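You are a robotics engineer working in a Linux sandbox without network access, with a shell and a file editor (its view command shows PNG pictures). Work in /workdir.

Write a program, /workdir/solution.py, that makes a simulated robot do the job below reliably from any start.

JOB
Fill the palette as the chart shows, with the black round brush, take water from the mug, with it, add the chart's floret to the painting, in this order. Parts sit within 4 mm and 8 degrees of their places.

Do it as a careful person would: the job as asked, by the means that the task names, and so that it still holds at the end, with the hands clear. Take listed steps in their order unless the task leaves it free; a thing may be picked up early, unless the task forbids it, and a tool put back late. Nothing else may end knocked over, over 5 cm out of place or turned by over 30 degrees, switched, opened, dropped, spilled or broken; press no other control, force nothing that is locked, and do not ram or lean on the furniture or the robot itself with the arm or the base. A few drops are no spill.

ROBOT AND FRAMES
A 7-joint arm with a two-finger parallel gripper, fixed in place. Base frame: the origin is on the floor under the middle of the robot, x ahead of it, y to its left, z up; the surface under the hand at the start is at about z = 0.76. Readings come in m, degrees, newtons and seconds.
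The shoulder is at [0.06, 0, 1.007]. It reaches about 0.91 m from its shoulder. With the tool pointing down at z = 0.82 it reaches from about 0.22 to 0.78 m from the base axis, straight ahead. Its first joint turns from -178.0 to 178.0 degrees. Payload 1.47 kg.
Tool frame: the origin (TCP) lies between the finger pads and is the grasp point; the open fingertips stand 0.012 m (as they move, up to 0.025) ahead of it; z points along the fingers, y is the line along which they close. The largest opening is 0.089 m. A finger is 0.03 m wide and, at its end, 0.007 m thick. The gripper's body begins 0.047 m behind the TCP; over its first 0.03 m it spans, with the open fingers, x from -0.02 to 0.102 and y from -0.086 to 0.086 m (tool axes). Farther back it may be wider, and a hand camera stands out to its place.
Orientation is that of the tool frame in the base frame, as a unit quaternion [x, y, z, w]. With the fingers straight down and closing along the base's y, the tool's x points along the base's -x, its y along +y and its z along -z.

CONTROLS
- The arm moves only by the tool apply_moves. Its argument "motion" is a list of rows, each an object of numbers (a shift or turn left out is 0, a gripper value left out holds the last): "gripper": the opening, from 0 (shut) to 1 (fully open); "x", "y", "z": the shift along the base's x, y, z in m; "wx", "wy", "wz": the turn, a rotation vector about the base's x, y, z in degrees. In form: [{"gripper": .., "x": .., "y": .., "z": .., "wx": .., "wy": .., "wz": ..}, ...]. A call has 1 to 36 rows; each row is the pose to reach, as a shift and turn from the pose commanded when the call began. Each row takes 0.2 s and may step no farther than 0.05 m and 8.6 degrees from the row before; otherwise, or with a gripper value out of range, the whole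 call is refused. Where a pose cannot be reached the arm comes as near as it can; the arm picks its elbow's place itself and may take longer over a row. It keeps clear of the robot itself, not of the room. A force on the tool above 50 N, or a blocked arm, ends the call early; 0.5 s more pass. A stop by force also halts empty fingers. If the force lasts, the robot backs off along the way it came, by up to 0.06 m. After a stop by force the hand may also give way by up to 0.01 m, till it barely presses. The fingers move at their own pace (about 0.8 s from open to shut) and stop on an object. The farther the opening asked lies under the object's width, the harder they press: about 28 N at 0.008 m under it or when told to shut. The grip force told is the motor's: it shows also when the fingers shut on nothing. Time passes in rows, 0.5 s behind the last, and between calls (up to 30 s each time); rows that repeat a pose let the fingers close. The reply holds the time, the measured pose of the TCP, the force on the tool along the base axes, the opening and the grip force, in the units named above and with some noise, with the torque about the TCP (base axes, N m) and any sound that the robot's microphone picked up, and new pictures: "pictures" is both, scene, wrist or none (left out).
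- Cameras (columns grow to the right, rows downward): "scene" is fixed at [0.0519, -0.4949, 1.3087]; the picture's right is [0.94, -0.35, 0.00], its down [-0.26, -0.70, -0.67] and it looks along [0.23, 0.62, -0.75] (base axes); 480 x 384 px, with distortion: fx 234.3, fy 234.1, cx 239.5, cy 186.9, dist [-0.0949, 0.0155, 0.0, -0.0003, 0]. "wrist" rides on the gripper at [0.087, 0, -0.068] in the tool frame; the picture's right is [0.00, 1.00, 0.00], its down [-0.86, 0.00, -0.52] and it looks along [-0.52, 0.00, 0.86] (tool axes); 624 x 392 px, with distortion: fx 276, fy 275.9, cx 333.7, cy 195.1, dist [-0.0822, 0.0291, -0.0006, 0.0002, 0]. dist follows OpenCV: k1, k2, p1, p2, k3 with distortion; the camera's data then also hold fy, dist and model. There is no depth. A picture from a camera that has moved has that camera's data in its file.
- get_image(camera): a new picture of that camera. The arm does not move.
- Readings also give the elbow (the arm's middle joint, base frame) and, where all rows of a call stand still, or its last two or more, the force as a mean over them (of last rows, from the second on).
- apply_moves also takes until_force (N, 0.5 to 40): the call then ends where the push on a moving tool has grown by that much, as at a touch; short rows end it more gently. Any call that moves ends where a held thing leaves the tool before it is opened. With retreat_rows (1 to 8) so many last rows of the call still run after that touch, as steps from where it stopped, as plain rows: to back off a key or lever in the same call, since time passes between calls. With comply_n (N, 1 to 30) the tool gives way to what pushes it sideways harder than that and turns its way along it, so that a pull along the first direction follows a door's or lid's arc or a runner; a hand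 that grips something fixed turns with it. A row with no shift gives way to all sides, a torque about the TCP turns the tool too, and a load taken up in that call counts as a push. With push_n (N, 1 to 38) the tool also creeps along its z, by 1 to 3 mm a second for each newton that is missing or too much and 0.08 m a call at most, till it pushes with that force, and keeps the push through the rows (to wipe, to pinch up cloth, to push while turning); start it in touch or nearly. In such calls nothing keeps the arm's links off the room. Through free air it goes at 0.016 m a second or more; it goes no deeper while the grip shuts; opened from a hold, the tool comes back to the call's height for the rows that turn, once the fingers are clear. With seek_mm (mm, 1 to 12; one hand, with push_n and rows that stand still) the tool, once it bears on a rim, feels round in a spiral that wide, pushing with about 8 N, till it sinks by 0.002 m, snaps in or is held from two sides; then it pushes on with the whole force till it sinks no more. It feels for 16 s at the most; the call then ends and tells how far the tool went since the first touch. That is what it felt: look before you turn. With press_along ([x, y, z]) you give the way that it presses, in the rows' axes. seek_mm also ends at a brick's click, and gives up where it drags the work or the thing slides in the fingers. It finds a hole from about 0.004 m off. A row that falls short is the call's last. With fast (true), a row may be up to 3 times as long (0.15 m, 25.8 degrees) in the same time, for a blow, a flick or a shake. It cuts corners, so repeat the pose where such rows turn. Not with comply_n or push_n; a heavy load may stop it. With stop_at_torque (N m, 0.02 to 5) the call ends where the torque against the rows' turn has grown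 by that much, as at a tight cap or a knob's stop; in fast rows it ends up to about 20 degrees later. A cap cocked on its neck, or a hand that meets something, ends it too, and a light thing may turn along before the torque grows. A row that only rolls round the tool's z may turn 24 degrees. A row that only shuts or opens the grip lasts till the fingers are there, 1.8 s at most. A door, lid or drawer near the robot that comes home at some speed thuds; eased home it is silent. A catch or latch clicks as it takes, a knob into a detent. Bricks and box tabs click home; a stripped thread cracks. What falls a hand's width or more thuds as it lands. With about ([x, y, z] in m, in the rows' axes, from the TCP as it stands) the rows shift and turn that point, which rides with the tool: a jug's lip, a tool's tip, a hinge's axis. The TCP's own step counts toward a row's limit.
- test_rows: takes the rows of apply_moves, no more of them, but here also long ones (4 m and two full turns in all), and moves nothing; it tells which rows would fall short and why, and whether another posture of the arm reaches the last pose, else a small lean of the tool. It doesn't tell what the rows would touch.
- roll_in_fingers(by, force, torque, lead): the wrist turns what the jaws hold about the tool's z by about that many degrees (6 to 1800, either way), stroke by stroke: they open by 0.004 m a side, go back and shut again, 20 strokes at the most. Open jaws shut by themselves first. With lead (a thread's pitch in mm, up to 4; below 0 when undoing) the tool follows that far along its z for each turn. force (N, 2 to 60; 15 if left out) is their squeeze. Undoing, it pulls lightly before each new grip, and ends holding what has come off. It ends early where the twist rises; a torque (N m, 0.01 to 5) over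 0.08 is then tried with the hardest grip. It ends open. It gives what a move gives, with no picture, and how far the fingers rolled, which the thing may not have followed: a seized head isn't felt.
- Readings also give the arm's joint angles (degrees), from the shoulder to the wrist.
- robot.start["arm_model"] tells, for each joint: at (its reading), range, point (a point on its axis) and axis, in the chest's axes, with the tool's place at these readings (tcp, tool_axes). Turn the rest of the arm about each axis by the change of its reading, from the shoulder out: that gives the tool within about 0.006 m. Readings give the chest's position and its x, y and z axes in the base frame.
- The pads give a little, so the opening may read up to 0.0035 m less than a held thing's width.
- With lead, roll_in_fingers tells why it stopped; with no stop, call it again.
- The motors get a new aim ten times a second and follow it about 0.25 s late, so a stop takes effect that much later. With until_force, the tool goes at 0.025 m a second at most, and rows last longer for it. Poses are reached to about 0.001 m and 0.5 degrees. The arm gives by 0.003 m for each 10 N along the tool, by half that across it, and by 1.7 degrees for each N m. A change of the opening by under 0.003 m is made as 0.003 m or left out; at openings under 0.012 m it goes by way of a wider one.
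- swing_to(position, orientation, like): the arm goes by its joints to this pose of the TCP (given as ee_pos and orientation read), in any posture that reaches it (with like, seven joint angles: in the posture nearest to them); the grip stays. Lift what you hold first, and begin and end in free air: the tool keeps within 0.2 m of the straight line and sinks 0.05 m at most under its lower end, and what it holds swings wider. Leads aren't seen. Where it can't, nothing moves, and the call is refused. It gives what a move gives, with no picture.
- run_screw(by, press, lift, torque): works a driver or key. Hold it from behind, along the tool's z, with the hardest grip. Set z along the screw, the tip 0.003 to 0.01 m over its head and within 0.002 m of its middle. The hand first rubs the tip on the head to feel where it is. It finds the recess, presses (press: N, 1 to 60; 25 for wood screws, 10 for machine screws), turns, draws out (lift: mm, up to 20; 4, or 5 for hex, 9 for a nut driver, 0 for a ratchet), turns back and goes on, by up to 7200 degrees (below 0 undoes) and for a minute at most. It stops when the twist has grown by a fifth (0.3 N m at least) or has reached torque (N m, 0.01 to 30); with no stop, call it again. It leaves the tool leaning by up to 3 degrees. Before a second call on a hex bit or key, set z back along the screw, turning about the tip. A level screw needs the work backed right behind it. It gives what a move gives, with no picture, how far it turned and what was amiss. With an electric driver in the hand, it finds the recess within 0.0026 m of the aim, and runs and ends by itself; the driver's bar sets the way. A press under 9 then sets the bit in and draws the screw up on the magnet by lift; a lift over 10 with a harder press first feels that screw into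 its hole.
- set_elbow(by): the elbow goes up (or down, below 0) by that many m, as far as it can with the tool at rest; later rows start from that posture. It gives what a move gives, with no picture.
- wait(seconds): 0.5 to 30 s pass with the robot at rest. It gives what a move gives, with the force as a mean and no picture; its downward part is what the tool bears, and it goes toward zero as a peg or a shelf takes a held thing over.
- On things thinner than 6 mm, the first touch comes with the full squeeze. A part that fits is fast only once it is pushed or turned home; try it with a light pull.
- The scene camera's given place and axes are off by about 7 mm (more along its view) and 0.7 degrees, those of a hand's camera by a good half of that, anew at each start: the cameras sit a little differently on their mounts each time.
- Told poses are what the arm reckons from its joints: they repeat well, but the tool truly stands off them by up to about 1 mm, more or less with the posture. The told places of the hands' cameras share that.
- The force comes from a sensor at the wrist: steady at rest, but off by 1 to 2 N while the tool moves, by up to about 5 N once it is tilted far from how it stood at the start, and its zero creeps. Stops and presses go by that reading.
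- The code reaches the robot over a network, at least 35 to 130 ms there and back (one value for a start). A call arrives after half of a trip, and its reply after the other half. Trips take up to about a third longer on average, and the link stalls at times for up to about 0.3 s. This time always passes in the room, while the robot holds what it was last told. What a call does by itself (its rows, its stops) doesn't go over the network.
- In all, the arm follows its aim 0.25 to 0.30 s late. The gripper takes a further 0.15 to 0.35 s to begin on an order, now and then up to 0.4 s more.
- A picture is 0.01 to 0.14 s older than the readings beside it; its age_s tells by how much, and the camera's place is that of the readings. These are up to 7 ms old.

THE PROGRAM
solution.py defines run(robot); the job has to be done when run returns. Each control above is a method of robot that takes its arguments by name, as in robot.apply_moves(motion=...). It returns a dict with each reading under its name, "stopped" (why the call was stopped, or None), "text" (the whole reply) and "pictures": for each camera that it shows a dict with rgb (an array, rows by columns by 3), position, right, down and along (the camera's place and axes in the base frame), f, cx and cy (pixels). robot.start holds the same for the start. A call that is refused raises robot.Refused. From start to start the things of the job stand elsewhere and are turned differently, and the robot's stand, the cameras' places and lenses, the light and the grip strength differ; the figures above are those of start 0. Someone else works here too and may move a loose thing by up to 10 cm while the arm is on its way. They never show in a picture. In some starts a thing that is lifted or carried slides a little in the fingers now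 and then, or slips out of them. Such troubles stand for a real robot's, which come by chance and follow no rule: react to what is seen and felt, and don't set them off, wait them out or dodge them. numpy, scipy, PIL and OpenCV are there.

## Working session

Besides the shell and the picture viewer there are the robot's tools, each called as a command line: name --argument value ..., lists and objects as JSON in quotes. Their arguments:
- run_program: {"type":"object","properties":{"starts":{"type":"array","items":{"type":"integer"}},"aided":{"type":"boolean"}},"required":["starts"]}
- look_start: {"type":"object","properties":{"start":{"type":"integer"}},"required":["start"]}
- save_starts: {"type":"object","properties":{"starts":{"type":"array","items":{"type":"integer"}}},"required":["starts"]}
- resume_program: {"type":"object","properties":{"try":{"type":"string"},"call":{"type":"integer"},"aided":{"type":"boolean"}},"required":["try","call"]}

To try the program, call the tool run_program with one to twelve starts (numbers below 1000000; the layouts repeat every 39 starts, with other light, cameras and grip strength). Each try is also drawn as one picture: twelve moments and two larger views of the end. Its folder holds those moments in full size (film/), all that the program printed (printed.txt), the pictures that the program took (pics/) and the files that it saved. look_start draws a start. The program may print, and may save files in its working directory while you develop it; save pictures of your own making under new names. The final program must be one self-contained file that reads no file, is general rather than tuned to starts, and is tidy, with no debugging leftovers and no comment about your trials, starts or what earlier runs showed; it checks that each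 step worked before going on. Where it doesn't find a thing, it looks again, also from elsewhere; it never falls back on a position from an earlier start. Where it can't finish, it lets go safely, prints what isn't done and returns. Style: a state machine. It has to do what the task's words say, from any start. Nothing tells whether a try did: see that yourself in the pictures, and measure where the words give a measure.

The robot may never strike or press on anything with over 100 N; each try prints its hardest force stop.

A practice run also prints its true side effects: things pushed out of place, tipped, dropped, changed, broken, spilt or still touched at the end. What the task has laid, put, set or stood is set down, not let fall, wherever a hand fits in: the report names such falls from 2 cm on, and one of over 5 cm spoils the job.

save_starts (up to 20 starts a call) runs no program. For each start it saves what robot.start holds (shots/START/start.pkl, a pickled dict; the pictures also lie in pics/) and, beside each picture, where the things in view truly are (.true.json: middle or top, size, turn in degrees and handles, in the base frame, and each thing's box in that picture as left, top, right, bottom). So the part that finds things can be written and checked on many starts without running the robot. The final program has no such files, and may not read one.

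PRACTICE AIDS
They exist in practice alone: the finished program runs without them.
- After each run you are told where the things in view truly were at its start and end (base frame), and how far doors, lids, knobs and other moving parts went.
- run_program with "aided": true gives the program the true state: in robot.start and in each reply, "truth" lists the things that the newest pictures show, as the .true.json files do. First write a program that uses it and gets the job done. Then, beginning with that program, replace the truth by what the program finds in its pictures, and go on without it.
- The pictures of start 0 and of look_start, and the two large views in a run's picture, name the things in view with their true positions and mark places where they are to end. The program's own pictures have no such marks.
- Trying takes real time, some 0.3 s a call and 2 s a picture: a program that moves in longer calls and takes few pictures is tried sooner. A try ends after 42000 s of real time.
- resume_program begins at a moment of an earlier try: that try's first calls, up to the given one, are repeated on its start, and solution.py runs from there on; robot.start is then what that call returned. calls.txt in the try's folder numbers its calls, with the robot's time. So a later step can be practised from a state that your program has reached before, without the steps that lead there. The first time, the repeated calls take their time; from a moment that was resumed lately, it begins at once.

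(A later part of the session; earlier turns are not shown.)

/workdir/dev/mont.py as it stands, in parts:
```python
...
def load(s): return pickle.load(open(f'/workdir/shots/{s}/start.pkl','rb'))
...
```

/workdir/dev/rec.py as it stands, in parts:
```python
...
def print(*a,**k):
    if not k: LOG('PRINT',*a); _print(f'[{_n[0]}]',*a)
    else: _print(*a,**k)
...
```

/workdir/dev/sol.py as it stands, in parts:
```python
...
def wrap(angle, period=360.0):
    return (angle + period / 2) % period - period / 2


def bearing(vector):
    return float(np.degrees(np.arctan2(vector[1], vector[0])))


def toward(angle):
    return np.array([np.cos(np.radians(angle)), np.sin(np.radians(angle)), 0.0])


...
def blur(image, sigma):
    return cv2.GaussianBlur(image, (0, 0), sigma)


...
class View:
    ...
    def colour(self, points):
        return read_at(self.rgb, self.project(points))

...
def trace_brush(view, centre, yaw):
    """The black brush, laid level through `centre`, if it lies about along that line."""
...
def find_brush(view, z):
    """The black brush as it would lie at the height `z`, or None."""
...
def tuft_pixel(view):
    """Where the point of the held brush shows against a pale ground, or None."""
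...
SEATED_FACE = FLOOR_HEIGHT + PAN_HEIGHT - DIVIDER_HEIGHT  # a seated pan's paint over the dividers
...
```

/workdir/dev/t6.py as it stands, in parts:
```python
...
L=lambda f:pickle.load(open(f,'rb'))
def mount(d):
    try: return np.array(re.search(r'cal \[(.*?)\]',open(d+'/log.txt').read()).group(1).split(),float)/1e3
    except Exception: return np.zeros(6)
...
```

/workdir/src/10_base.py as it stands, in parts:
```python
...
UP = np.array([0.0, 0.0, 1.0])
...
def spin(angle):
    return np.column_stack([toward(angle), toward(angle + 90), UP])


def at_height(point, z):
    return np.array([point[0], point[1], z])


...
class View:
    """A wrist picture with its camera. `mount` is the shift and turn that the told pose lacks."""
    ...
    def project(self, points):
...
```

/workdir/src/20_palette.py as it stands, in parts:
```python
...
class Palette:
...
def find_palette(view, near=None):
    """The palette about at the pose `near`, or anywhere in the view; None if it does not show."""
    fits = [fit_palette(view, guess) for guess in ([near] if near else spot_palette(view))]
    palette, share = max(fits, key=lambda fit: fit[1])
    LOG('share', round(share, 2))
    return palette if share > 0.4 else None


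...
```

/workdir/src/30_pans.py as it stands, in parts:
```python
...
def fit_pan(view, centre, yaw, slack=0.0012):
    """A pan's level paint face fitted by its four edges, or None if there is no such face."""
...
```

```bash
cd /workdir && cat src/20_palette.py src/30_pans.py src/45_mug.py; cat dev/rec.py
```

```text
# ---------------------------------------------------------------- the palette

SLOT_PITCH = 0.0385
SLOT_ROW = 0.0194  # from the palette's middle line to the middle of a row
DIVIDER_HEIGHT = 0.0055
FLOOR_HEIGHT = 0.0012


def palette_lines(spacing):
    """Points on the bright tops of the palette's walls, and the way that each wall runs.

    The origin is amid the slots, level with the dividers' tops; x points to the open lid.
    """
    crosswise = [(y * SLOT_PITCH + side * 0.0115, 0.0, row * 0.007, row * 0.032)
                 for y in np.arange(-2.5, 3) for side in (-1, 1) for row in (-1, 1)]
    crosswise += [(y, 0.0064, -0.038, 0.038) for y in (-0.1184, 0.1184)]
    crosswise += [(y, 0.0024, 0.053, 0.128) for y in (-0.1183, 0.1183)]
    crosswise += [(y, -0.0008, 0.053, 0.128) for y in (-0.0592, -0.0001, 0.0579)]
    lengthwise = [(x, 0.0, -0.11, 0.11) for x in (-0.0365, -0.0023, 0.0023, 0.0365)]
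    lengthwise += [(x, z, -0.11, 0.11) for x, z in
                   ((-0.0431, 0.0064), (0.0431, 0.0064), (0.1042, -0.0005), (0.1329, 0.0024))]
    points, ways = [], []
    for axis, lines in enumerate((crosswise, lengthwise)):
        for place, z, first, last in lines:
            for run in np.linspace(first, last, int(abs(last - first) / spacing) + 1):
                points.append([run, place, z] if axis == 0 else [place, run, z])
                ways.append(np.eye(3)[axis])
    return np.array(points), np.array(ways)


WALL_POINTS, WALL_WAYS = palette_lines(0.006)


@dataclass
class Palette:
    centre: np.ndarray
    yaw: float

    @property
    def desk_z(self):
        return self.centre[2] - DIVIDER_HEIGHT

    def place(self, local):
        return self.centre + np.asarray(local) @ spin(self.yaw).T

    def local(self, points):
        return (points - self.centre) @ spin(self.yaw)

    def slot(self, index):
        """Slots count as the chart reads: the hinge's row first, each from left to right."""
        row, column = divmod(index, 6)
        return self.place([SLOT_ROW * (1 - 2 * row), (2.5 - column) * SLOT_PITCH, 0.0])

    def covers(self, points, margin=0.0):
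        local = self.local(points)
        return (abs(local[..., 0] - 0.045) < 0.089 + margin) & (abs(local[..., 1]) < 0.119 + margin)


def spot_palette(view):
    """The few poses in which the palette's walls best match the dark lines of a view.

    From afar a wall shows by the shade along its foot rather than by its bright top.
    """
    step, reach = 0.002, 90
    middle = view.on_level(view.middle, DESK_Z + DIVIDER_HEIGHT)
    plan = Plan(view, middle, np.array([0.22, 0.3]) + reach * step, step)
    shade = np.log(plan.grey + 10)
    lines = np.clip(blur(shade, 3.0) - blur(shade, 1.0), -0.08, 0.08) * plan.seen
    model = palette_lines(step)[0]
    found = []
    for yaw in np.arange(-180, 180, 2.0):
        cells = np.round((model @ spin(yaw).T)[:, :2] / step).astype(int) + reach
        stencil = np.zeros((2 * reach + 1, 2 * reach + 1), np.float32)
        stencil[cells[:, 0], cells[:, 1]] = 1
        _, score, _, (column, row) = cv2.minMaxLoc(cv2.matchTemplate(lines, stencil, cv2.TM_CCORR))
        found.append((score, Palette(plan.points[row + reach, column + reach], float(yaw))))
    return [palette for _, palette in sorted(found, key=lambda entry: -entry[0])[:12]]


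def ridges(view, pixels, normals, offsets):
    """How much each place along each normal looks like a thin bright line."""
    shade = np.log(blur(view.grey, 0.8) + 10)
    left, top, right = (read_at(shade, pixels[:, None] + normals[:, None] * (offsets + side)[..., None])
                        for side in (-2, 0, 2))
    return top - np.maximum(left, right) / 2 - (left + right) / 4


def wall_normals(view, palette):
    """Each wall point's pixel, the wall's normal there, and whether the point is in view."""
    points = palette.place(WALL_POINTS)
    pixels = view.project(points)
    ways = unit(view.project(palette.place(WALL_POINTS + 1e-4 * WALL_WAYS)) - pixels + 1e-12)
    return pixels, ways[:, ::-1] * [-1, 1], view.shows(points)


def snap_palette(view, guess):
    """The pose within a centimetre and a few degrees of `guess` with most walls on bright lines."""
    step = 0.0003
    pixels, normals, shown = wall_normals(view, guess)
    across = WALL_WAYS[:, [1, 0, 2]]
    gain = ((view.project(guess.place(WALL_POINTS + step * across)) - pixels) * normals).sum(axis=1)
    table = np.clip(ridges(view, pixels, normals, gain[:, None] * np.arange(-70, 71)), -0.02, 0.08)
    table *= shown[:, None]
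    lever = np.cross(WALL_POINTS, across)[:, 2] / step
    shifts = np.arange(-35, 36)
    found = []
    for turn in np.arange(-3, 3.01, 0.25):
        cells = 70 + np.round(lever * np.radians(turn)).astype(int)[:, None] + shifts
        scores = across[:, :2].T @ np.take_along_axis(table, cells, axis=1)
        shift = np.append(shifts[scores.argmax(axis=1)] * step, 0)
        found.append((scores.max(axis=1).sum(), Palette(guess.place(shift), guess.yaw + turn)))
    return max(found, key=lambda entry: entry[0])[1]


def match_walls(view, palette, reach):
    """For wall points with a bright line within `reach` pixels: index, that pixel, its normal."""
    pixels, normals, shown = wall_normals(view, palette)
    offsets = np.arange(-reach, reach + 0.01, 0.5)
    shift, height = peaks(ridges(view, pixels, normals, offsets), offsets)
    good = np.flatnonzero((height > 0.02) & (abs(shift) < reach - 0.25) & shown)
    return good, (pixels + normals * shift[:, None])[good], normals[good]


def wall_misfit(view, palette, matches):
    index, pixels, normals = matches
    return ((view.project(palette.place(WALL_POINTS[index])) - pixels) * normals).sum(axis=1)


def fit_palette(view, guess):
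    """The palette's pose refined in one view, and the share of its walls that bear it out."""
    guess = snap_palette(view, guess)
    pose = np.append(guess.centre, guess.yaw)
    for reach in (3.0, 2.0, 1.5):
        matches = match_walls(view, Palette(pose[:3], pose[3]), reach)
        if len(matches[0]) < 40:
            return guess, 0.0
        fit = least_squares(
            lambda p: np.append(wall_misfit(view, Palette(p[:3], p[3]), matches),
                                (p[2] - guess.centre[2]) * 100),
            pose, x_scale=[1e-3, 1e-3, 1e-3, 0.5], loss="cauchy", f_scale=0.5, max_nfev=20)
        pose = fit.x
    palette = Palette(pose[:3], float(pose[3]))
    return palette, (abs(fit.fun) < 0.7).sum() / max(view.shows(palette.place(WALL_POINTS)).sum(), 100)


def find_palette(view, near=None):
    """The palette about at the pose `near`, or anywhere in the view; None if it does not show."""
    fits = [fit_palette(view, guess) for guess in ([near] if near else spot_palette(view))]
    palette, share = max(fits, key=lambda fit: fit[1])
    LOG('share', round(share, 2))
    return palette if share > 0.4 else None


def measure_mount(views, palettes):
    """The camera's mount that makes the palette stand in one place in all views, and that place."""
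    matches = [match_walls(view, palette, 1.5) for view, palette in zip(views, palettes)]

    def misfit(p):
        errors = []
        for view, match, play in zip(views, matches, p[10:].reshape(-1, 3)):
            view.remount(p[:6])
            errors.append(wall_misfit(view, Palette(p[6:9] + play, np.degrees(p[9])), match))
        errors = np.concatenate(errors)
        softened = 0.4 * np.sign(errors) * np.sqrt(np.log1p((errors / 0.4) ** 2))
        return np.concatenate([softened, p[10:] * 1000, p[:6] * 30])

    start = np.concatenate([np.zeros(6), palettes[0].centre, [np.radians(palettes[0].yaw)],
                            np.ravel([one.centre - palettes[0].centre for one in palettes])])
    p = least_squares(misfit, start, x_scale=1e-3, max_nfev=40).x
    return p[:6], Palette(p[6:9], float(np.degrees(p[9]))), float(abs(p[10:]).max())


def cleanest_well(view, palette):
    """The point on the floor of the lid's large wells that is most evenly pale all round."""
    plan = Plan(view, palette.place([0.076, 0, FLOOR_HEIGHT - DIVIDER_HEIGHT]), 0.13, 0.001)
    local = palette.local(plan.points)
    amid = (abs(local[..., 0] - 0.082) < 0.011) & (abs(abs(abs(local[..., 1]) - 0.059) - 0.0295) < 0.017)
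    pale = blur(plan.rgb.min(axis=2), 1.5) * plan.seen
    even = cv2.erode(pale, disc(9)) / (cv2.dilate(pale, disc(9)) + 1)
    return plan.points[amid][even[amid].argmax()]


# ---------------------------------------------------------------- the pans

PAN_HEIGHT = 0.0087  # of the paint's face over the pan's foot
PAINT_HALF = np.array([0.0136, 0.0081])  # half the length and width of that face


@dataclass
class Pan:
    centre: np.ndarray  # the middle of the paint's face
    yaw: float  # the way that its length runs
    colour: np.ndarray  # as a share of white
    half: np.ndarray


def fit_pan(view, centre, yaw, slack=0.0012):
    """A pan's level paint face fitted by its four edges, or None if there is no such face."""
    along = np.linspace(-0.75, 0.75, 9)
    stations = np.array([[side, t] for side in (-1, 1) for t in along]
                        + [[t, side] for side in (-1, 1) for t in along])
    normals = np.trunc(stations)
    core = np.array([[a, b] for a in along for b in along]) * 0.85
    centre, half = np.array(centre, float), PAINT_HALF.copy()
    white = Plan(view, centre, 0.05, 0.002).white()
    for reach in (0.003, 0.002, 0.0012, 0.0012):
        axes = spin(yaw)[:, :2].T
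        inside = view.colour(centre + core * PAINT_HALF @ axes) / white
        colour = np.median(inside, axis=0)
        weights = np.maximum(1 - colour, 0.02) ** 2
        offsets = np.arange(-reach - 0.0006, reach + 0.00061, 0.0002)
        edge = centre + stations * half @ axes
        across = view.colour(edge[:, None] + (normals @ axes)[:, None] * offsets[:, None])
        paler = np.sqrt(np.maximum((across / white - colour) @ weights / weights.sum(), 0) + 0.1)
        shift, rise = peaks(paler[:, 6:] - paler[:, :-6], offsets[3:-3])
        shown = view.shows(edge)
        arms = stations * half
        design = np.column_stack([normals, arms[:, 0] * normals[:, 1] - arms[:, 1] * normals[:, 0],
                                  abs(normals)])
        damping = np.diag([0.01, 0.01, 1e-6, 0.3, 0.3])
        trust = found = 1.0 * (shown & (rise > 0.025))
        for _ in range(4):
            change = np.linalg.solve((design.T * trust) @ design + damping,
                                     (design.T * trust) @ shift + damping[:, 3:] @ (PAINT_HALF - half))
            miss = shift - design @ change
            trust = found / (1 + (miss / (0.25 * reach)) ** 2)
        centre, yaw, half = centre + change[:2] @ axes, yaw + np.degrees(change[2]), half + change[3:]
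    on_edge = (found * (abs(miss) < 0.5 * slack)).reshape(4, -1).sum(axis=1)
    even = np.percentile((abs(inside - colour) / (0.09 + 0.3 * colour)).max(axis=1), 85) < 1
    if on_edge.min() < 3 or on_edge.sum() < 26 or abs(half - PAINT_HALF).max() > slack or not even:
        return None
    return Pan(centre, float(yaw), inside.mean(axis=0), half)


def colour_features(colours):
    """Colours as points whose distances tell paints apart: mostly by hue, a little by depth."""
    logs = np.log(np.asarray(colours) + 0.05)
    return logs - 0.6 * logs.mean(axis=-1, keepdims=True)


def paint_patches(plan, white):
    """Centre and yaw of each patch of one deep colour that is about as large as a pan's face."""
    tone = blur(plan.rgb / white.astype(np.float32), 0.0007 / plan.step)
    features = colour_features(tone)
    deep = (tone.min(axis=2) < 0.42) & plan.seen
    room = cv2.distanceTransform(deep.astype(np.uint8), cv2.DIST_L2, 5) * plan.step
    span = int(0.03 / plan.step)
    patches = []
    for _ in range(200):
        row, column = np.unravel_index(room.argmax(), room.shape)
        if room[row, column] < 0.005:
            break
        top, left = max(row - span, 0), max(column - span, 0)
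        window = np.s_[top:row + span, left:column + span]
        close = np.linalg.norm(plan.points[window] - plan.points[row, column], axis=2) < 0.004
        unlike = np.linalg.norm(features[window] - np.median(features[window][close], axis=0), axis=2)
        room[window][close] = 0
        for limit in (0.28, 0.42):
            alike = cv2.morphologyEx((unlike < limit).astype(np.uint8), cv2.MORPH_OPEN,
                                     disc(0.003 / plan.step))
            labels = cv2.connectedComponents(alike)[1]
            patch = (labels == labels[row - top, column - left]) & (alike > 0)
            room[window][patch & (unlike < 0.28)] = 0
            if 0.5 < patch.sum() * plan.step ** 2 / (4 * PAINT_HALF.prod()) < 1.7:
                (x, y), (length, width), yaw = cv2.minAreaRect(
                    (plan.points[window][patch][:, :2] * 1000).astype(np.float32))
                patches.append((np.array([x / 1000, y / 1000, plan.points[0, 0, 2]]),
                                wrap(yaw if length > width else yaw + 90, 180)))
    return patches


def find_pans(view, centre, half, slack=0.0012):
    """The pans whose faces are level with `centre` and within `half` of it."""
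    plan = Plan(view, centre, half, 0.001)
    pans = []
    for place, yaw in paint_patches(plan, plan.white()):
        if all(apart(place, other.centre) > 0.012 for other in pans):
            pans += filter(None, [fit_pan(view, place, yaw, slack)])
    return pans


def pan_slide(view, centre, yaw):
    """How far a pan in the fingers lies ahead of `centre`, by each end of its face; or None."""
    across = centre + np.linspace(-0.005, 0.005, 9)[:, None] * toward(yaw + 90)
    offsets = np.arange(0.004, 0.024, 0.0002)
    slides = []
    for end in (1, -1):
        shade = view.colour(across + (end * offsets)[:, None, None] * toward(yaw)).mean(axis=1)
        paler = np.sqrt(shade[:, shade[0].argmin()] / np.median(view.grey))
        place, rise = peaks((paler[6:] - paler[:-6])[None], offsets[3:-3])
        if rise[0] < 0.06:
            return None
        slides.append(end * (place[0] - PAINT_HALF[0]))
    return np.array(slides)


# ---------------------------------------------------------------- the mug

MUG_HEIGHT = 0.099  # of its rim over the desk
MUG_RADIUS = 0.043
WATER_HEIGHT = 0.073


def find_mug(view, desk_z):
    """The middle of the mug's round, inky water, or None."""
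    plan = Plan(view, at_height(view.eye, desk_z + WATER_HEIGHT), 0.25, 0.0015)
    white = plan.white()
    tone = blur(plan.grey, 1.0) / white.mean()
    for limit in (0.3, 0.38, 0.24, 0.46):
        dark = ndimage.binary_fill_holes((tone < limit) & plan.seen).astype(np.uint8)
        dark = cv2.morphologyEx(dark, cv2.MORPH_OPEN, disc(0.018 / plan.step))
        count, labels = cv2.connectedComponents(dark)
        for label in range(1, count):
            points = plan.points[labels == label]
            (x, y), radius = cv2.minEnclosingCircle((points[:, :2] * 1000).astype(np.float32))
            filled = len(points) * (plan.step * 1000) ** 2 / (np.pi * radius ** 2)
            red, _, blue = np.median(plan.rgb[labels == label], axis=0) / white
            if 27 < radius < 42 and filled > 0.7 and blue > 1.1 * red:
                return np.array([x / 1000, y / 1000, points[0, 2]])
    return None



import pickle, sys
np.set_printoptions(suppress=True,precision=2,linewidth=170)
_log=open('log.txt','w'); _n=[0,0]
def LOG(*a): print(f'[{_n[0]},{_n[1]}]',*a,file=_log,flush=True)
class Rec:
    def __init__(s,r):
        s.r=r; s.start=r.start; s.Refused=r.Refused
    def __getattr__(s,k):
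        def f(**kw):
            _n[1]+=1
            o=getattr(s.r,k)(**kw)
            if o.get('pictures'):
                fr=sys._getframe(); tag='x'
                while fr:
                    if fr.f_code.co_name.upper() in State.__members__: tag=fr.f_code.co_name
                    fr=fr.f_back
                _n[0]+=1; pickle.dump(o,open(f'{_n[0]:03d}_{tag}.pkl','wb'))
            return o
        return f
_run=run; _print=print
def print(*a,**k):
    if not k: LOG('PRINT',*a); _print(f'[{_n[0]}]',*a)
    else: _print(*a,**k)
def run(robot): _run(Rec(robot))
```

```bash
cd /workdir && tail -12 runs/012_start1/log.txt; echo; cat runs/012_start4/log.txt | cut -c1-170; ls runs/012_start4 | head -20; cat dev/show.py; sed -n 1,40p dev/t6.py
```

```text
[44,142] seated [-1.89 -0.13  0.  ] [577.08   1.39 765.17]
[45,145] touch 11 -2.096826699245047
[46,148] held 0.0194 [ 0.  -0.5]
[46,148] share 0.77
[46,150] seat [-0.04 -0.46  0.42]
[47,153] share 0.79
[47,153] seated [ 0.11 -0.17  0.  ] [577.05   0.23 765.17]
[48,154] share 0.59
[48,154] pans 1 12 12 []
[49,155] sheet Sheet(centre=array([ 0.8 , -0.  ,  0.77]), yaw=-14.0) [763.62  16.99 768.67] 0.04743416490252569
[49,157] paper [763.57  16.76 769.67]
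[52,160] PRINT GRIP_BRUSH: the brush is not where it was

[1,5] share 0.76
[2,6] share 0.87
[3,7] share 0.94
[4,8] share 0.94
[5,9] share 0.93
[5,11] cal [ 2.52  3.58  3.87  0.71 -6.05  8.93] Palette(centre=array([0.57, 0.  , 0.77]), yaw=-10.980839648282608) 0.00029867009946446787 0.7646624503000741
[5,11] fing [ 0.23 -1.08  0.41  0.04]
[7,13] share 0.86
[7,14] pans 1 12 12 [0, 1, 2, 3, 4, 5, 6, 7, 8, 9, 10, 11]
[8,15] pans 2 12 12 [0, 1, 2, 3, 4, 5, 6, 7, 8, 9, 10, 11]
[9,16] pans 3 12 12 [0, 1, 2, 3, 4, 5, 6, 7, 8, 9, 10, 11]
[10,19] touch 0 -1.501227118876014
[11,22] held 0.0187 [1.44 0.13]
[11,22] share 0.9
[11,24] seat [0.26 0.51 1.13]
[12,27] share 0.95
[12,27] seated None [574.54   5.09 764.66]
[12,27] PRINT SEAT_PAN: the pan does not sit in its slot
[13,28] share 0.85
[13,29] pans 1 12 12 [0, 1, 2, 3, 4, 5, 6, 7, 8, 9, 10, 11]
[14,30] pans 2 12 12 [0, 1, 2, 3, 4, 5, 6, 7, 8, 9, 10, 11]
[15,31] pans 3 12 12 [0, 1, 2, 3, 4, 5, 6, 7, 8, 9, 10, 11]
[16,32] rescue 0 Pan(centre=array([0.61, 0.09, 0.77]), yaw=-11.174042550219893, colour=array([0.88, 0.74, 0.26], dtype=float32), half=array([0.01, 0.01]))
[16,34] top 1.1485949134202311
[17,37] touch 1 -1.3833470148671978
[18,40] held 0.0187 [ 0.41 -0.57]
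[18,40] share 0.89
[18,42] seat [-0.27  0.05  1.11]
[19,45] share 0.94
[19,45] seated [-0.97  0.25  0.  ] [575.36   5.47 764.66]
[20,48] touch 2 -1.2874916724819885
[21,51] held 0.0187 [ 0.66 -0.36]
[21,51] share 0.83
[21,53] seat [ 0.13 -0.05  1.3 ]
[22,54] held 0.0187 [ 0.61 -0.4 ]
[22,54] share 0.87
[22,56] seat [ 0.43 -0.18  1.11]
[23,59] share 0.92
[23,59] seated None [576.59   5.24 764.66]
[23,59] PRINT SEAT_PAN: the pan does not sit in its slot
[24,60] share 0.86
[24,61] pans 1 12 12 [2, 3, 4, 5, 6, 7, 8, 9, 10, 11]
[25,62] pans 2 12 12 [2, 3, 4, 5, 6, 7, 8, 9, 10, 11]
[26,63] pans 3 12 12 [2, 3, 4, 5, 6, 7, 8, 9, 10, 11]
[27,64] rescue 2 Pan(centre=array([0.6 , 0.02, 0.77]), yaw=-11.533296094130927, colour=array([0.83, 0.34, 0.22], dtype=float32), half=array([0.01, 0.01]))
[27,66] top 1.435190665345698
[28,69] touch 3 -1.1978169191833032
[29,72] held 0.0187 [1.3  0.29]
[29,72] share 0.88
[29,74] seat [0.82 0.01 1.23]
[30,75] held 0.0187 [1.5  0.31]
[30,75] share 0.86
[30,77] seat [ 0.4  -0.08  1.13]
[31,80] share 0.89
[31,80] seated None [577.6    5.31 764.66]
[31,80] PRINT SEAT_PAN: the pan does not sit in its slot
[32,81] share 0.84
[32,82] pans 1 12 12 [3, 4, 5, 6, 7, 8, 9, 10, 11]
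[33,83] pans 2 12 12 [3, 4, 5, 6, 7, 8, 9, 10, 11]
[34,84] pans 3 12 12 [3, 4, 5, 6, 7, 8, 9, 10, 11]
[35,85] rescue 3 Pan(centre=array([ 0.59, -0.02,  0.77]), yaw=-11.072472252433323, colour=array([0.61, 0.19, 0.19], dtype=float32), half=array([0.01, 0.01]))
[35,87] top 1.0112485417175243
[36,90] touch 4 -1.3947650437152737
[37,93] held 0.0187 [1.59 0.83]
[37,93] share 0.87
[37,95] seat [ 0.43 -0.18  0.81]
[38,98] share 0.87
[38,98] seated [-0.7 -1.1  0. ] [578.68   5.46 764.66]
[39,101] touch 5 -1.788341543612848
[40,104] held 0.0187 [ 0.08 -0.92]
[40,104] share 0.85
[40,106] seat [ 0.39 -0.23  0.51]
[41,109] share 0.89
[41,109] seated [-0.3  -0.07  0.  ] [578.83   4.81 764.66]
[42,112] touch 6 -1.7910970107346547
[43,115] held 0.0187 [0.9  0.06]
[43,115] share 0.77
[43,117] seat [ 0.35 -0.02  0.72]
[44,120] share 0.82
[44,120] seated [-1.31 -0.76  0.  ] [578.42   4.7  764.66]
[45,123] touch 7 -1.5855046483187474
[46,126] held 0.0187 [ 0.73 -0.66]
[46,126] share 0.82
[46,128] seat [ 0.53 -0.44  0.82]
[47,131] share 0.87
[47,131] seated [-0.16 -0.93  0.  ] [578.93   5.19 764.66]
[48,134] touch 8 -1.6839815126978852
[49,137] held 0.0187 [ 0.81 -0.09]
[49,137] share 0.77
[49,139] seat [0.29 0.04 0.82]
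[50,142] share 0.84
[50,142] seated [-0.32  0.15  0.  ] [579.09   5.   764.66]
[51,145] touch 9 -1.588217439395967
[52,148] held 0.019 [ 0.8  -0.59]
[52,148] share 0.76
[52,150] seat [-0.4   0.61  0.72]
[53,153] share 0.81
[53,153] seated [-1.28  1.24  0.  ] [577.72   0.24 764.66]
[54,156] touch 10 -1.697822470770105
[55,159] held 0.0187 [1.03 0.26]
[55,159] share 0.73
[55,161] seat [-0.77 -0.19  0.72]
[56,164] share 0.8
[56,164] seated [-1.96 -0.27  0.  ] [578.15   0.05 764.66]
[57,167] touch 11 -1.583399586537415
[58,170] held 0.019 [1.02 0.01]
[58,170] share 0.75
[58,172] seat [ 0.49 -0.48  0.72]
[59,175] share 0.8
[59,175] seated [-0.2  -0.49  0.  ] [577.89  -0.78 764.66]
[60,176] share 0.71
[60,177] pans 1 12 12 []
[61,178] sheet Sheet(centre=array([ 0.8 , -0.  ,  0.77]), yaw=-14.0) [763.88  17.85 768.16] 0.04743416490252569
[61,180] paper [763.66  17.85 769.3 ]
[64,183] brush [ 679.26 -111.04  771.45] [845.07   7.58 770.14]
[65,186] gripb [ 0.48 -0.62  0.42]
[66,189] gauge [330.76  43.79] [331.11  50.08] [ 71.79  -0.   131.2 ] [646.55 -86.77 760.36]
[68,191]   g 3.61 [330.83  43.39] [330.75  43.5 ]
[69,192]   g 4.09 [330.85  43.46] [330.75  43.5 ]
[70,193]   g 2.81 [330.85  43.58] [330.75  43.5 ]
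[71,194]   g 2.91 [330.9  43.5] [330.75  43.5 ]
[72,195]   g 1.37 [330.78  43.68] [330.75  43.5 ]
[73,196]   g 0.32 [330.9   43.61] [330.75  43.5 ]
[74,197]   g 1.48 [330.86  43.62] [330.75  43.5 ]
[75,198]   g -0.78 [331.    42.43] [330.75  43.5 ]
[76,199]   g -0.39 [331.1  42.5] [330.75  43.5 ]
[77,200]   g -1.04 [330.93  42.67] [330.75  43.5 ]
[78,201]   g -2.88 [331.17  37.58] [330.75  43.5 ]
[78,201] tip [ 75.82  -0.02 132.53]
[79,202] tuft [330.89  36.85] [330.75  43.5 ]
[79,202] PRINT GAUGE_TUFT: the brush slid in the fingers
001_find_palette.pkl
002_measure_camera.pkl
003_measure_camera.pkl
004_measure_camera.pkl
005_measure_camera.pkl
006_read_chart.pkl
007_find_pans.pkl
008_find_pans.pkl
009_find_pans.pkl
010_grip_pan.pkl
011_seat_pan.pkl
012_seat_pan.pkl
013_find_pans.pkl
014_find_pans.pkl
015_find_pans.pkl
016_rescue_pan.pkl
017_grip_pan.pkl
018_seat_pan.pkl
019_seat_pan.pkl
020_grip_pan.pkl
import pickle,cv2,sys,numpy as np
# show.py out scale files...
out,sc=sys.argv[1],float(sys.argv[2])
ims=[]
for f in sys.argv[3:]:
    if f.endswith('.pkl'):
        p=list(pickle.load(open(f,'rb'))['pictures'].values())[0]['rgb'][...,::-1]
    else: p=cv2.imread(f)
    if p.shape[1]==624: p=p[::-1,::-1]
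    ims.append(cv2.resize(p,None,fx=sc,fy=sc,interpolation=cv2.INTER_CUBIC))
nc=max(1,int(1900//ims[0].shape[1])); nc=min(nc,len(ims))
H=max(i.shape[0] for i in ims);W=max(i.shape[1] for i in ims)
ims=[cv2.copyMakeBorder(i,0,H-i.shape[0],0,W-i.shape[1],0) for i in ims]
while len(ims)%nc: ims.append(np.zeros_like(ims[0]))
cv2.imwrite(out,np.vstack([np.hstack(ims[i:i+nc]) for i in range(0,len(ims),nc)]))
import pickle,glob,time,sys,re,collections
from sol import *
np.set_printoptions(suppress=True,precision=3,linewidth=170)
L=lambda f:pickle.load(open(f,'rb'))
def mount(d):
    try: return np.array(re.search(r'cal \[(.*?)\]',open(d+'/log.txt').read()).group(1).split(),float)/1e3
    except Exception: return np.zeros(6)
if __name__=='__main__':
  C={};miss=collections.Counter();crops=[];fps=[]
  for f in sorted(sum([glob.glob(a) for a in sys.argv[1:]],[])):
    r=L(f); v=View(r,mount(f.rsplit('/',1)[0]))
    T={t['name']:t for t in r['truth'] if t['name'].endswith('pan')}
    pans=find_pans(v,at_height(v.eye,.76+PAN_HEIGHT),(0.22,0.3)); got=set()
    crop=lambda c:cv2.resize(cv2.getRectSubPix(v.rgb.astype(np.uint8),(50,50),tuple(map(float,v.project(np.array(c))))),None,fx=3,fy=3,interpolation=cv2.INTER_CUBIC)
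    for q in pans:
        n=min(T,key=lambda n:apart(T[n]['centre'],q.centre))
        if apart(T[n]['centre'],q.centre)>0.012: print('FP',f[5:],q.centre,q.colour,q.half*1e3);fps.append(crop(q.centre));continue
        got.add(n); C.setdefault(n,[]).append(np.r_[q.colour,q.half*1e3])
    for n,t in T.items():
        c=at_height(t['centre'],.769)
        if n not in got and v.shows(c+np.array([[a,b,0] for a in(-.018,0,.018) for b in(-.014,0,.014)])).all() and (abs(c-v.eye)[:2]<[.2,.28]).all(): miss[n]+=1; crops.append(crop(c))
  for n,c in C.items(): c=np.array(c); print(n[:10],len(c),'miss',miss[n],c.mean(0),c.std(0))
  print(miss)
  ims=(crops[::max(1,len(crops)//24)][:24]+[np.zeros((150,150,3),np.uint8)]*24)[:24]+(fps+[np.zeros((150,150,3),np.uint8)]*12)[:12]
  cv2.imwrite('v/a.png',np.vstack([np.hstack(ims[i:i+12]) for i in (0,12,24)])[...,::-1])
  tones=read_chart(View(L('runs/009_start1/001_chart.pkl'),np.zeros(6)))[0]
  names='lemon,yellow o,orange,scarlet,rose,violet,ultra,turq,sap,burnt,blue,lamp'.split(',')
  for i,k in enumerate(names):
    c=np.array([v for n,v in C.items() if n.startswith(k)][0])[:,:3]
    g=colour_gaps(tones,c).T
    print(k,g[:,i].mean().round(2),g[:,i].max().round(2),(np.delete(g,i,1).min(1)-g[:,i]).min().round(2),end=' | ')
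```

```bash
cd /workdir && cat > dev/t10.py <<'E'
from t6 import *
fs=sys.argv[1:]
ims=[]
for f in fs:
    r=L(f); v=View(r,np.zeros(6)); print(f[-22:],tuft_pixel(v),r['contact_force'],r['opening'],r['grip_force'])
    ims.append(cv2.resize(v.rgb[10:230,306:356].astype(np.uint8),None,fx=4,fy=4,interpolation=cv2.INTER_CUBIC)[...,::-1])
cv2.imwrite('v/a.png',np.hstack(ims))
E
python3 dev/t10.py runs/012_start4/0{66,67,74,75,77,78,79}_*.pkl; python3 - <<'E'
import pickle,numpy as np
for n in (66,67,74,75,77,78,79):
    r=pickle.load(open(f'/workdir/runs/012_start4/0{n}_gauge_tuft.pkl','rb'))
    print(n,r['ee_pos'],[t for t in r['truth'] if 'black' in t['name'] and 'brush' in t['name']])
E
```

```text
rt4/066_gauge_tuft.pkl [330.839  43.928] [0.0, -0.2, 0.3] 0.0092 28.1
rt4/067_gauge_tuft.pkl [330.793  43.359] [0.0, -0.1, -0.2] 0.0092 28.0
rt4/074_gauge_tuft.pkl [331.132  43.366] [0.1, -0.1, 0.0] 0.0092 28.6
rt4/075_gauge_tuft.pkl [331.37   41.548] [0.1, -0.2, 0.0] 0.0092 27.8
rt4/077_gauge_tuft.pkl [331.268  42.338] [0.0, -0.1, 0.2] 0.0092 27.8
rt4/078_gauge_tuft.pkl [331.513  38.   ] [-0.1, 0.1, -0.1] 0.0092 28.2
rt4/079_gauge_tuft.pkl [331.146  37.807] [0.0, 0.0, 0.1] 0.0092 27.8
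66 [0.6935, 0.0299, 0.9456] [{'name': 'black round brush', 'centre': [0.704, 0.029, 0.907], 'size': [0.009, 0.009, 0.188], 'yaw': -100.0, 'tilt': 144, 'foot_top_z': [0.828, 0.986]}]
67 [0.5757, -0.0739, 0.8983] [{'name': 'black round brush', 'centre': [0.586, -0.075, 0.859], 'size': [0.009, 0.009, 0.188], 'yaw': -100.0, 'tilt': 144, 'foot_top_z': [0.781, 0.938]}]
74 [0.5761, -0.0743, 0.8926] [{'name': 'black round brush', 'centre': [0.587, -0.076, 0.854], 'size': [0.009, 0.009, 0.188], 'yaw': -101.0, 'tilt': 144, 'foot_top_z': [0.775, 0.932]}]
75 [0.576, -0.074, 0.8912] [{'name': 'black round brush', 'centre': [0.586, -0.075, 0.852], 'size': [0.009, 0.009, 0.188], 'yaw': -100.0, 'tilt': 144, 'foot_top_z': [0.773, 0.931]}]
77 [0.5759, -0.074, 0.8901] [{'name': 'black round brush', 'centre': [0.587, -0.075, 0.851], 'size': [0.009, 0.009, 0.188], 'yaw': -101.0, 'tilt': 144, 'foot_top_z': [0.773, 0.93]}]
78 [0.5762, -0.0739, 0.8891] [{'name': 'black round brush', 'centre': [0.586, -0.075, 0.85], 'size': [0.009, 0.009, 0.188], 'yaw': -100.0, 'tilt': 144, 'foot_top_z': [0.771, 0.929]}]
79 [0.5758, -0.0744, 0.8993] [{'name': 'black round brush', 'centre': [0.586, -0.076, 0.86], 'size': [0.009, 0.009, 0.188], 'yaw': -100.0, 'tilt': 144, 'foot_top_z': [0.781, 0.939]}]
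```

View /workdir/v/a.png

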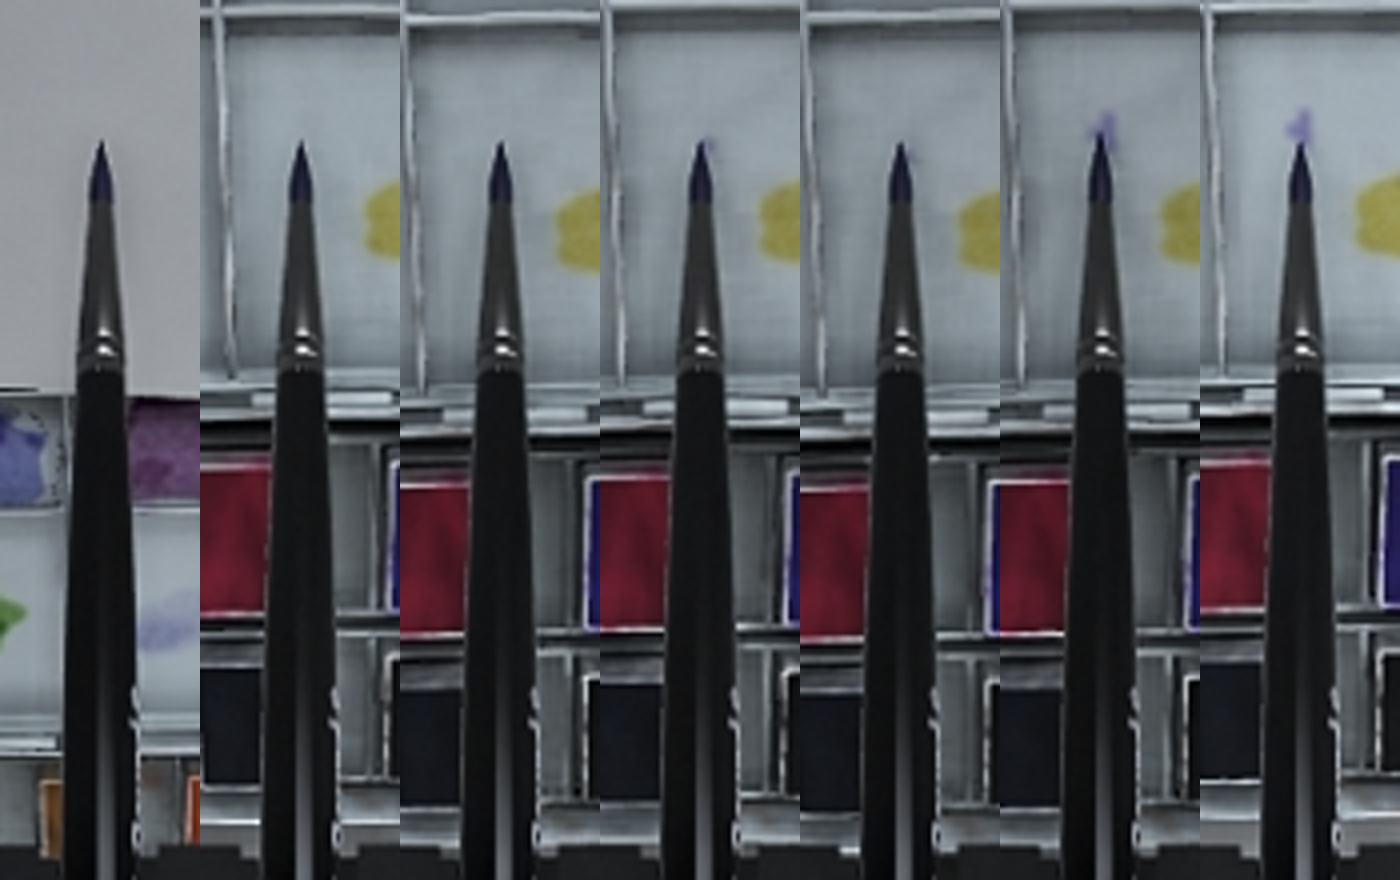

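```bash
cd /workdir
cat > dev/t11.py <<'E'
from t6 import *
d='runs/012_start4'
ims=[]
for n,slot in ((12,0),(23,2),(31,3),(19,1)):
    r=L(glob.glob(f'{d}/{n:03d}_*.pkl')[0]); v=View(r,mount(d))
    p=find_palette(v,Palette(np.array([.576,.005,.76466]),-11))
    face=at_height(p.slot(slot),.76466)+SEATED_FACE*UP
    for s in (0.0012,0.002,0.003):
        q=fit_pan(v,face,p.yaw,s); print(n,s,q and ((q.centre-face)@spin(p.yaw)*1e3,q.half*1e3))
    ims.append(cv2.resize(cv2.getRectSubPix(v.rgb.astype(np.uint8),(110,110),tuple(map(float,v.project(face)))),None,fx=4,fy=4,interpolation=cv2.INTER_CUBIC)[::-1,::-1,::-1])
cv2.imwrite('v/a.png',np.hstack(ims))
E
python3 dev/t11.py; python3 dev/show.py v/b.png 1.0 runs/012_start1/05{0,1,2}_*.pkl
```

```text
12 0.0012 (array([-0.6  ,  0.458,  0.   ]), array([14.031,  8.513]))
12 0.002 (array([-0.6  ,  0.458,  0.   ]), array([14.031,  8.513]))
12 0.003 (array([-0.6  ,  0.458,  0.   ]), array([14.031,  8.513]))
23 0.0012 None
23 0.002 (array([-0.74 , -0.958,  0.   ]), array([14.206,  9.601]))
23 0.003 (array([-0.74 , -0.958,  0.   ]), array([14.206,  9.601]))
31 0.0012 None
31 0.002 (array([-0.741, -0.797,  0.   ]), array([14.053,  9.575]))
31 0.003 (array([-0.741, -0.797,  0.   ]), array([14.053,  9.575]))
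19 0.0012 (array([-1.436,  0.277,  0.   ]), array([14.29 ,  8.536]))
19 0.002 (array([-1.436,  0.277,  0.   ]), array([14.29 ,  8.536]))
19 0.003 (array([-1.436,  0.277,  0.   ]), array([14.29 ,  8.536]))
```

View /workdir/v/a.png

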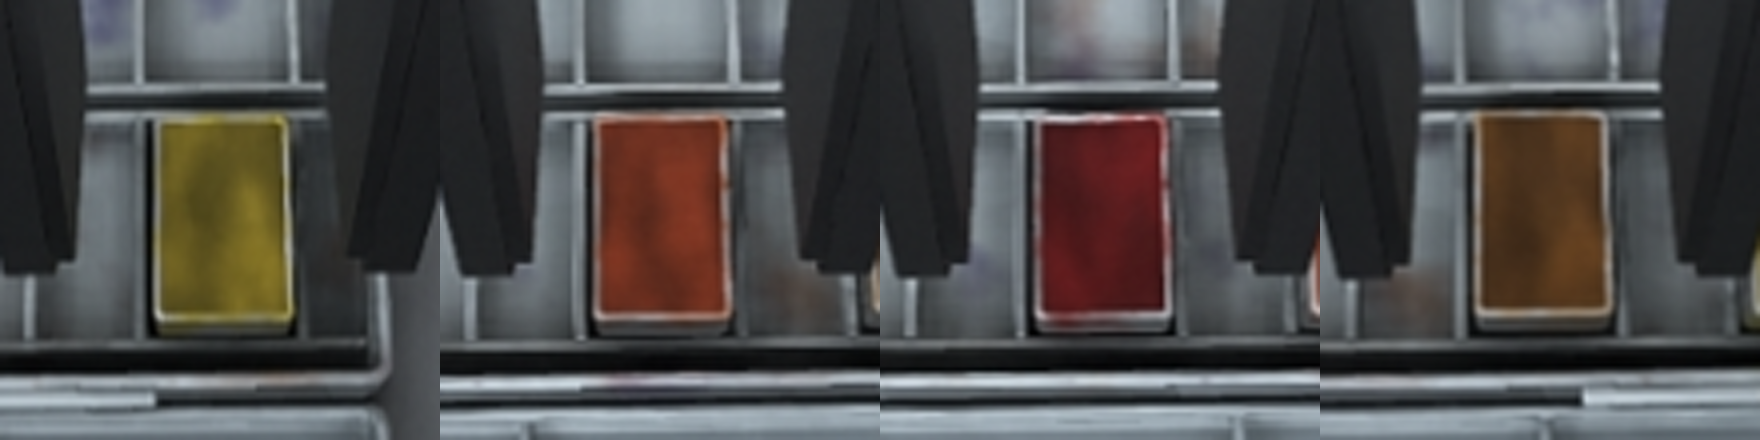

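View /workdir/v/b.png

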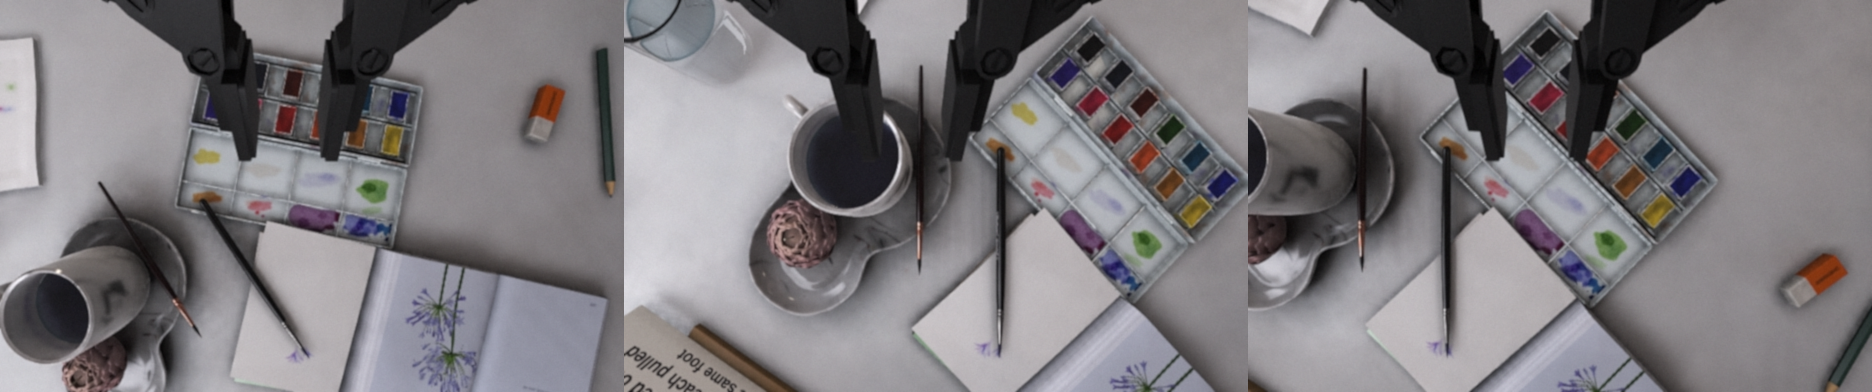

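```bash
cd /workdir && cat > dev/t12.py <<'E'
from t6 import *
import sol
d='runs/012_start1'
V=[View(L(glob.glob(f'{d}/{n:03d}_*.pkl')[0]),mount(d)) for n in (50,51,52)]
b=find_brush(V[0],.7727); print(b)
ims=[]
for v in V:
    yaw=wrap(bearing(b.way),180); print(trace_brush(v,b.middle,yaw))
    along, across = np.arange(-0.12, 0.12, .0005), np.arange(-0.014, 0.0141, .0005)
    points = b.middle + along[:, None, None] * toward(yaw) + across[:, None] * toward(yaw + 90)
    strip = blur(v.colour(points), 1.0); value=strip.max(axis=2)
    ground = cv2.morphologyEx(value, cv2.MORPH_CLOSE, np.ones((1, 27), np.uint8))
    dark = (value < 0.62 * ground) & (abs(across) < 0.008)
    ims+= [strip.transpose(1,0,2), np.dstack([dark.T*255]*3)]
cv2.imwrite('v/a.png',cv2.resize(np.vstack(ims).astype(np.uint8),None,fx=2,fy=2)[...,::-1])
E
python3 dev/t12.py
```

```text
Brush(butt=array([ 0.676, -0.111,  0.773]), tip=array([0.842, 0.002, 0.773]))
Brush(butt=array([ 0.677, -0.111,  0.773]), tip=array([0.842, 0.002, 0.773]))
None
Brush(butt=array([ 0.677, -0.111,  0.773]), tip=array([0.842, 0.003, 0.773]))
```

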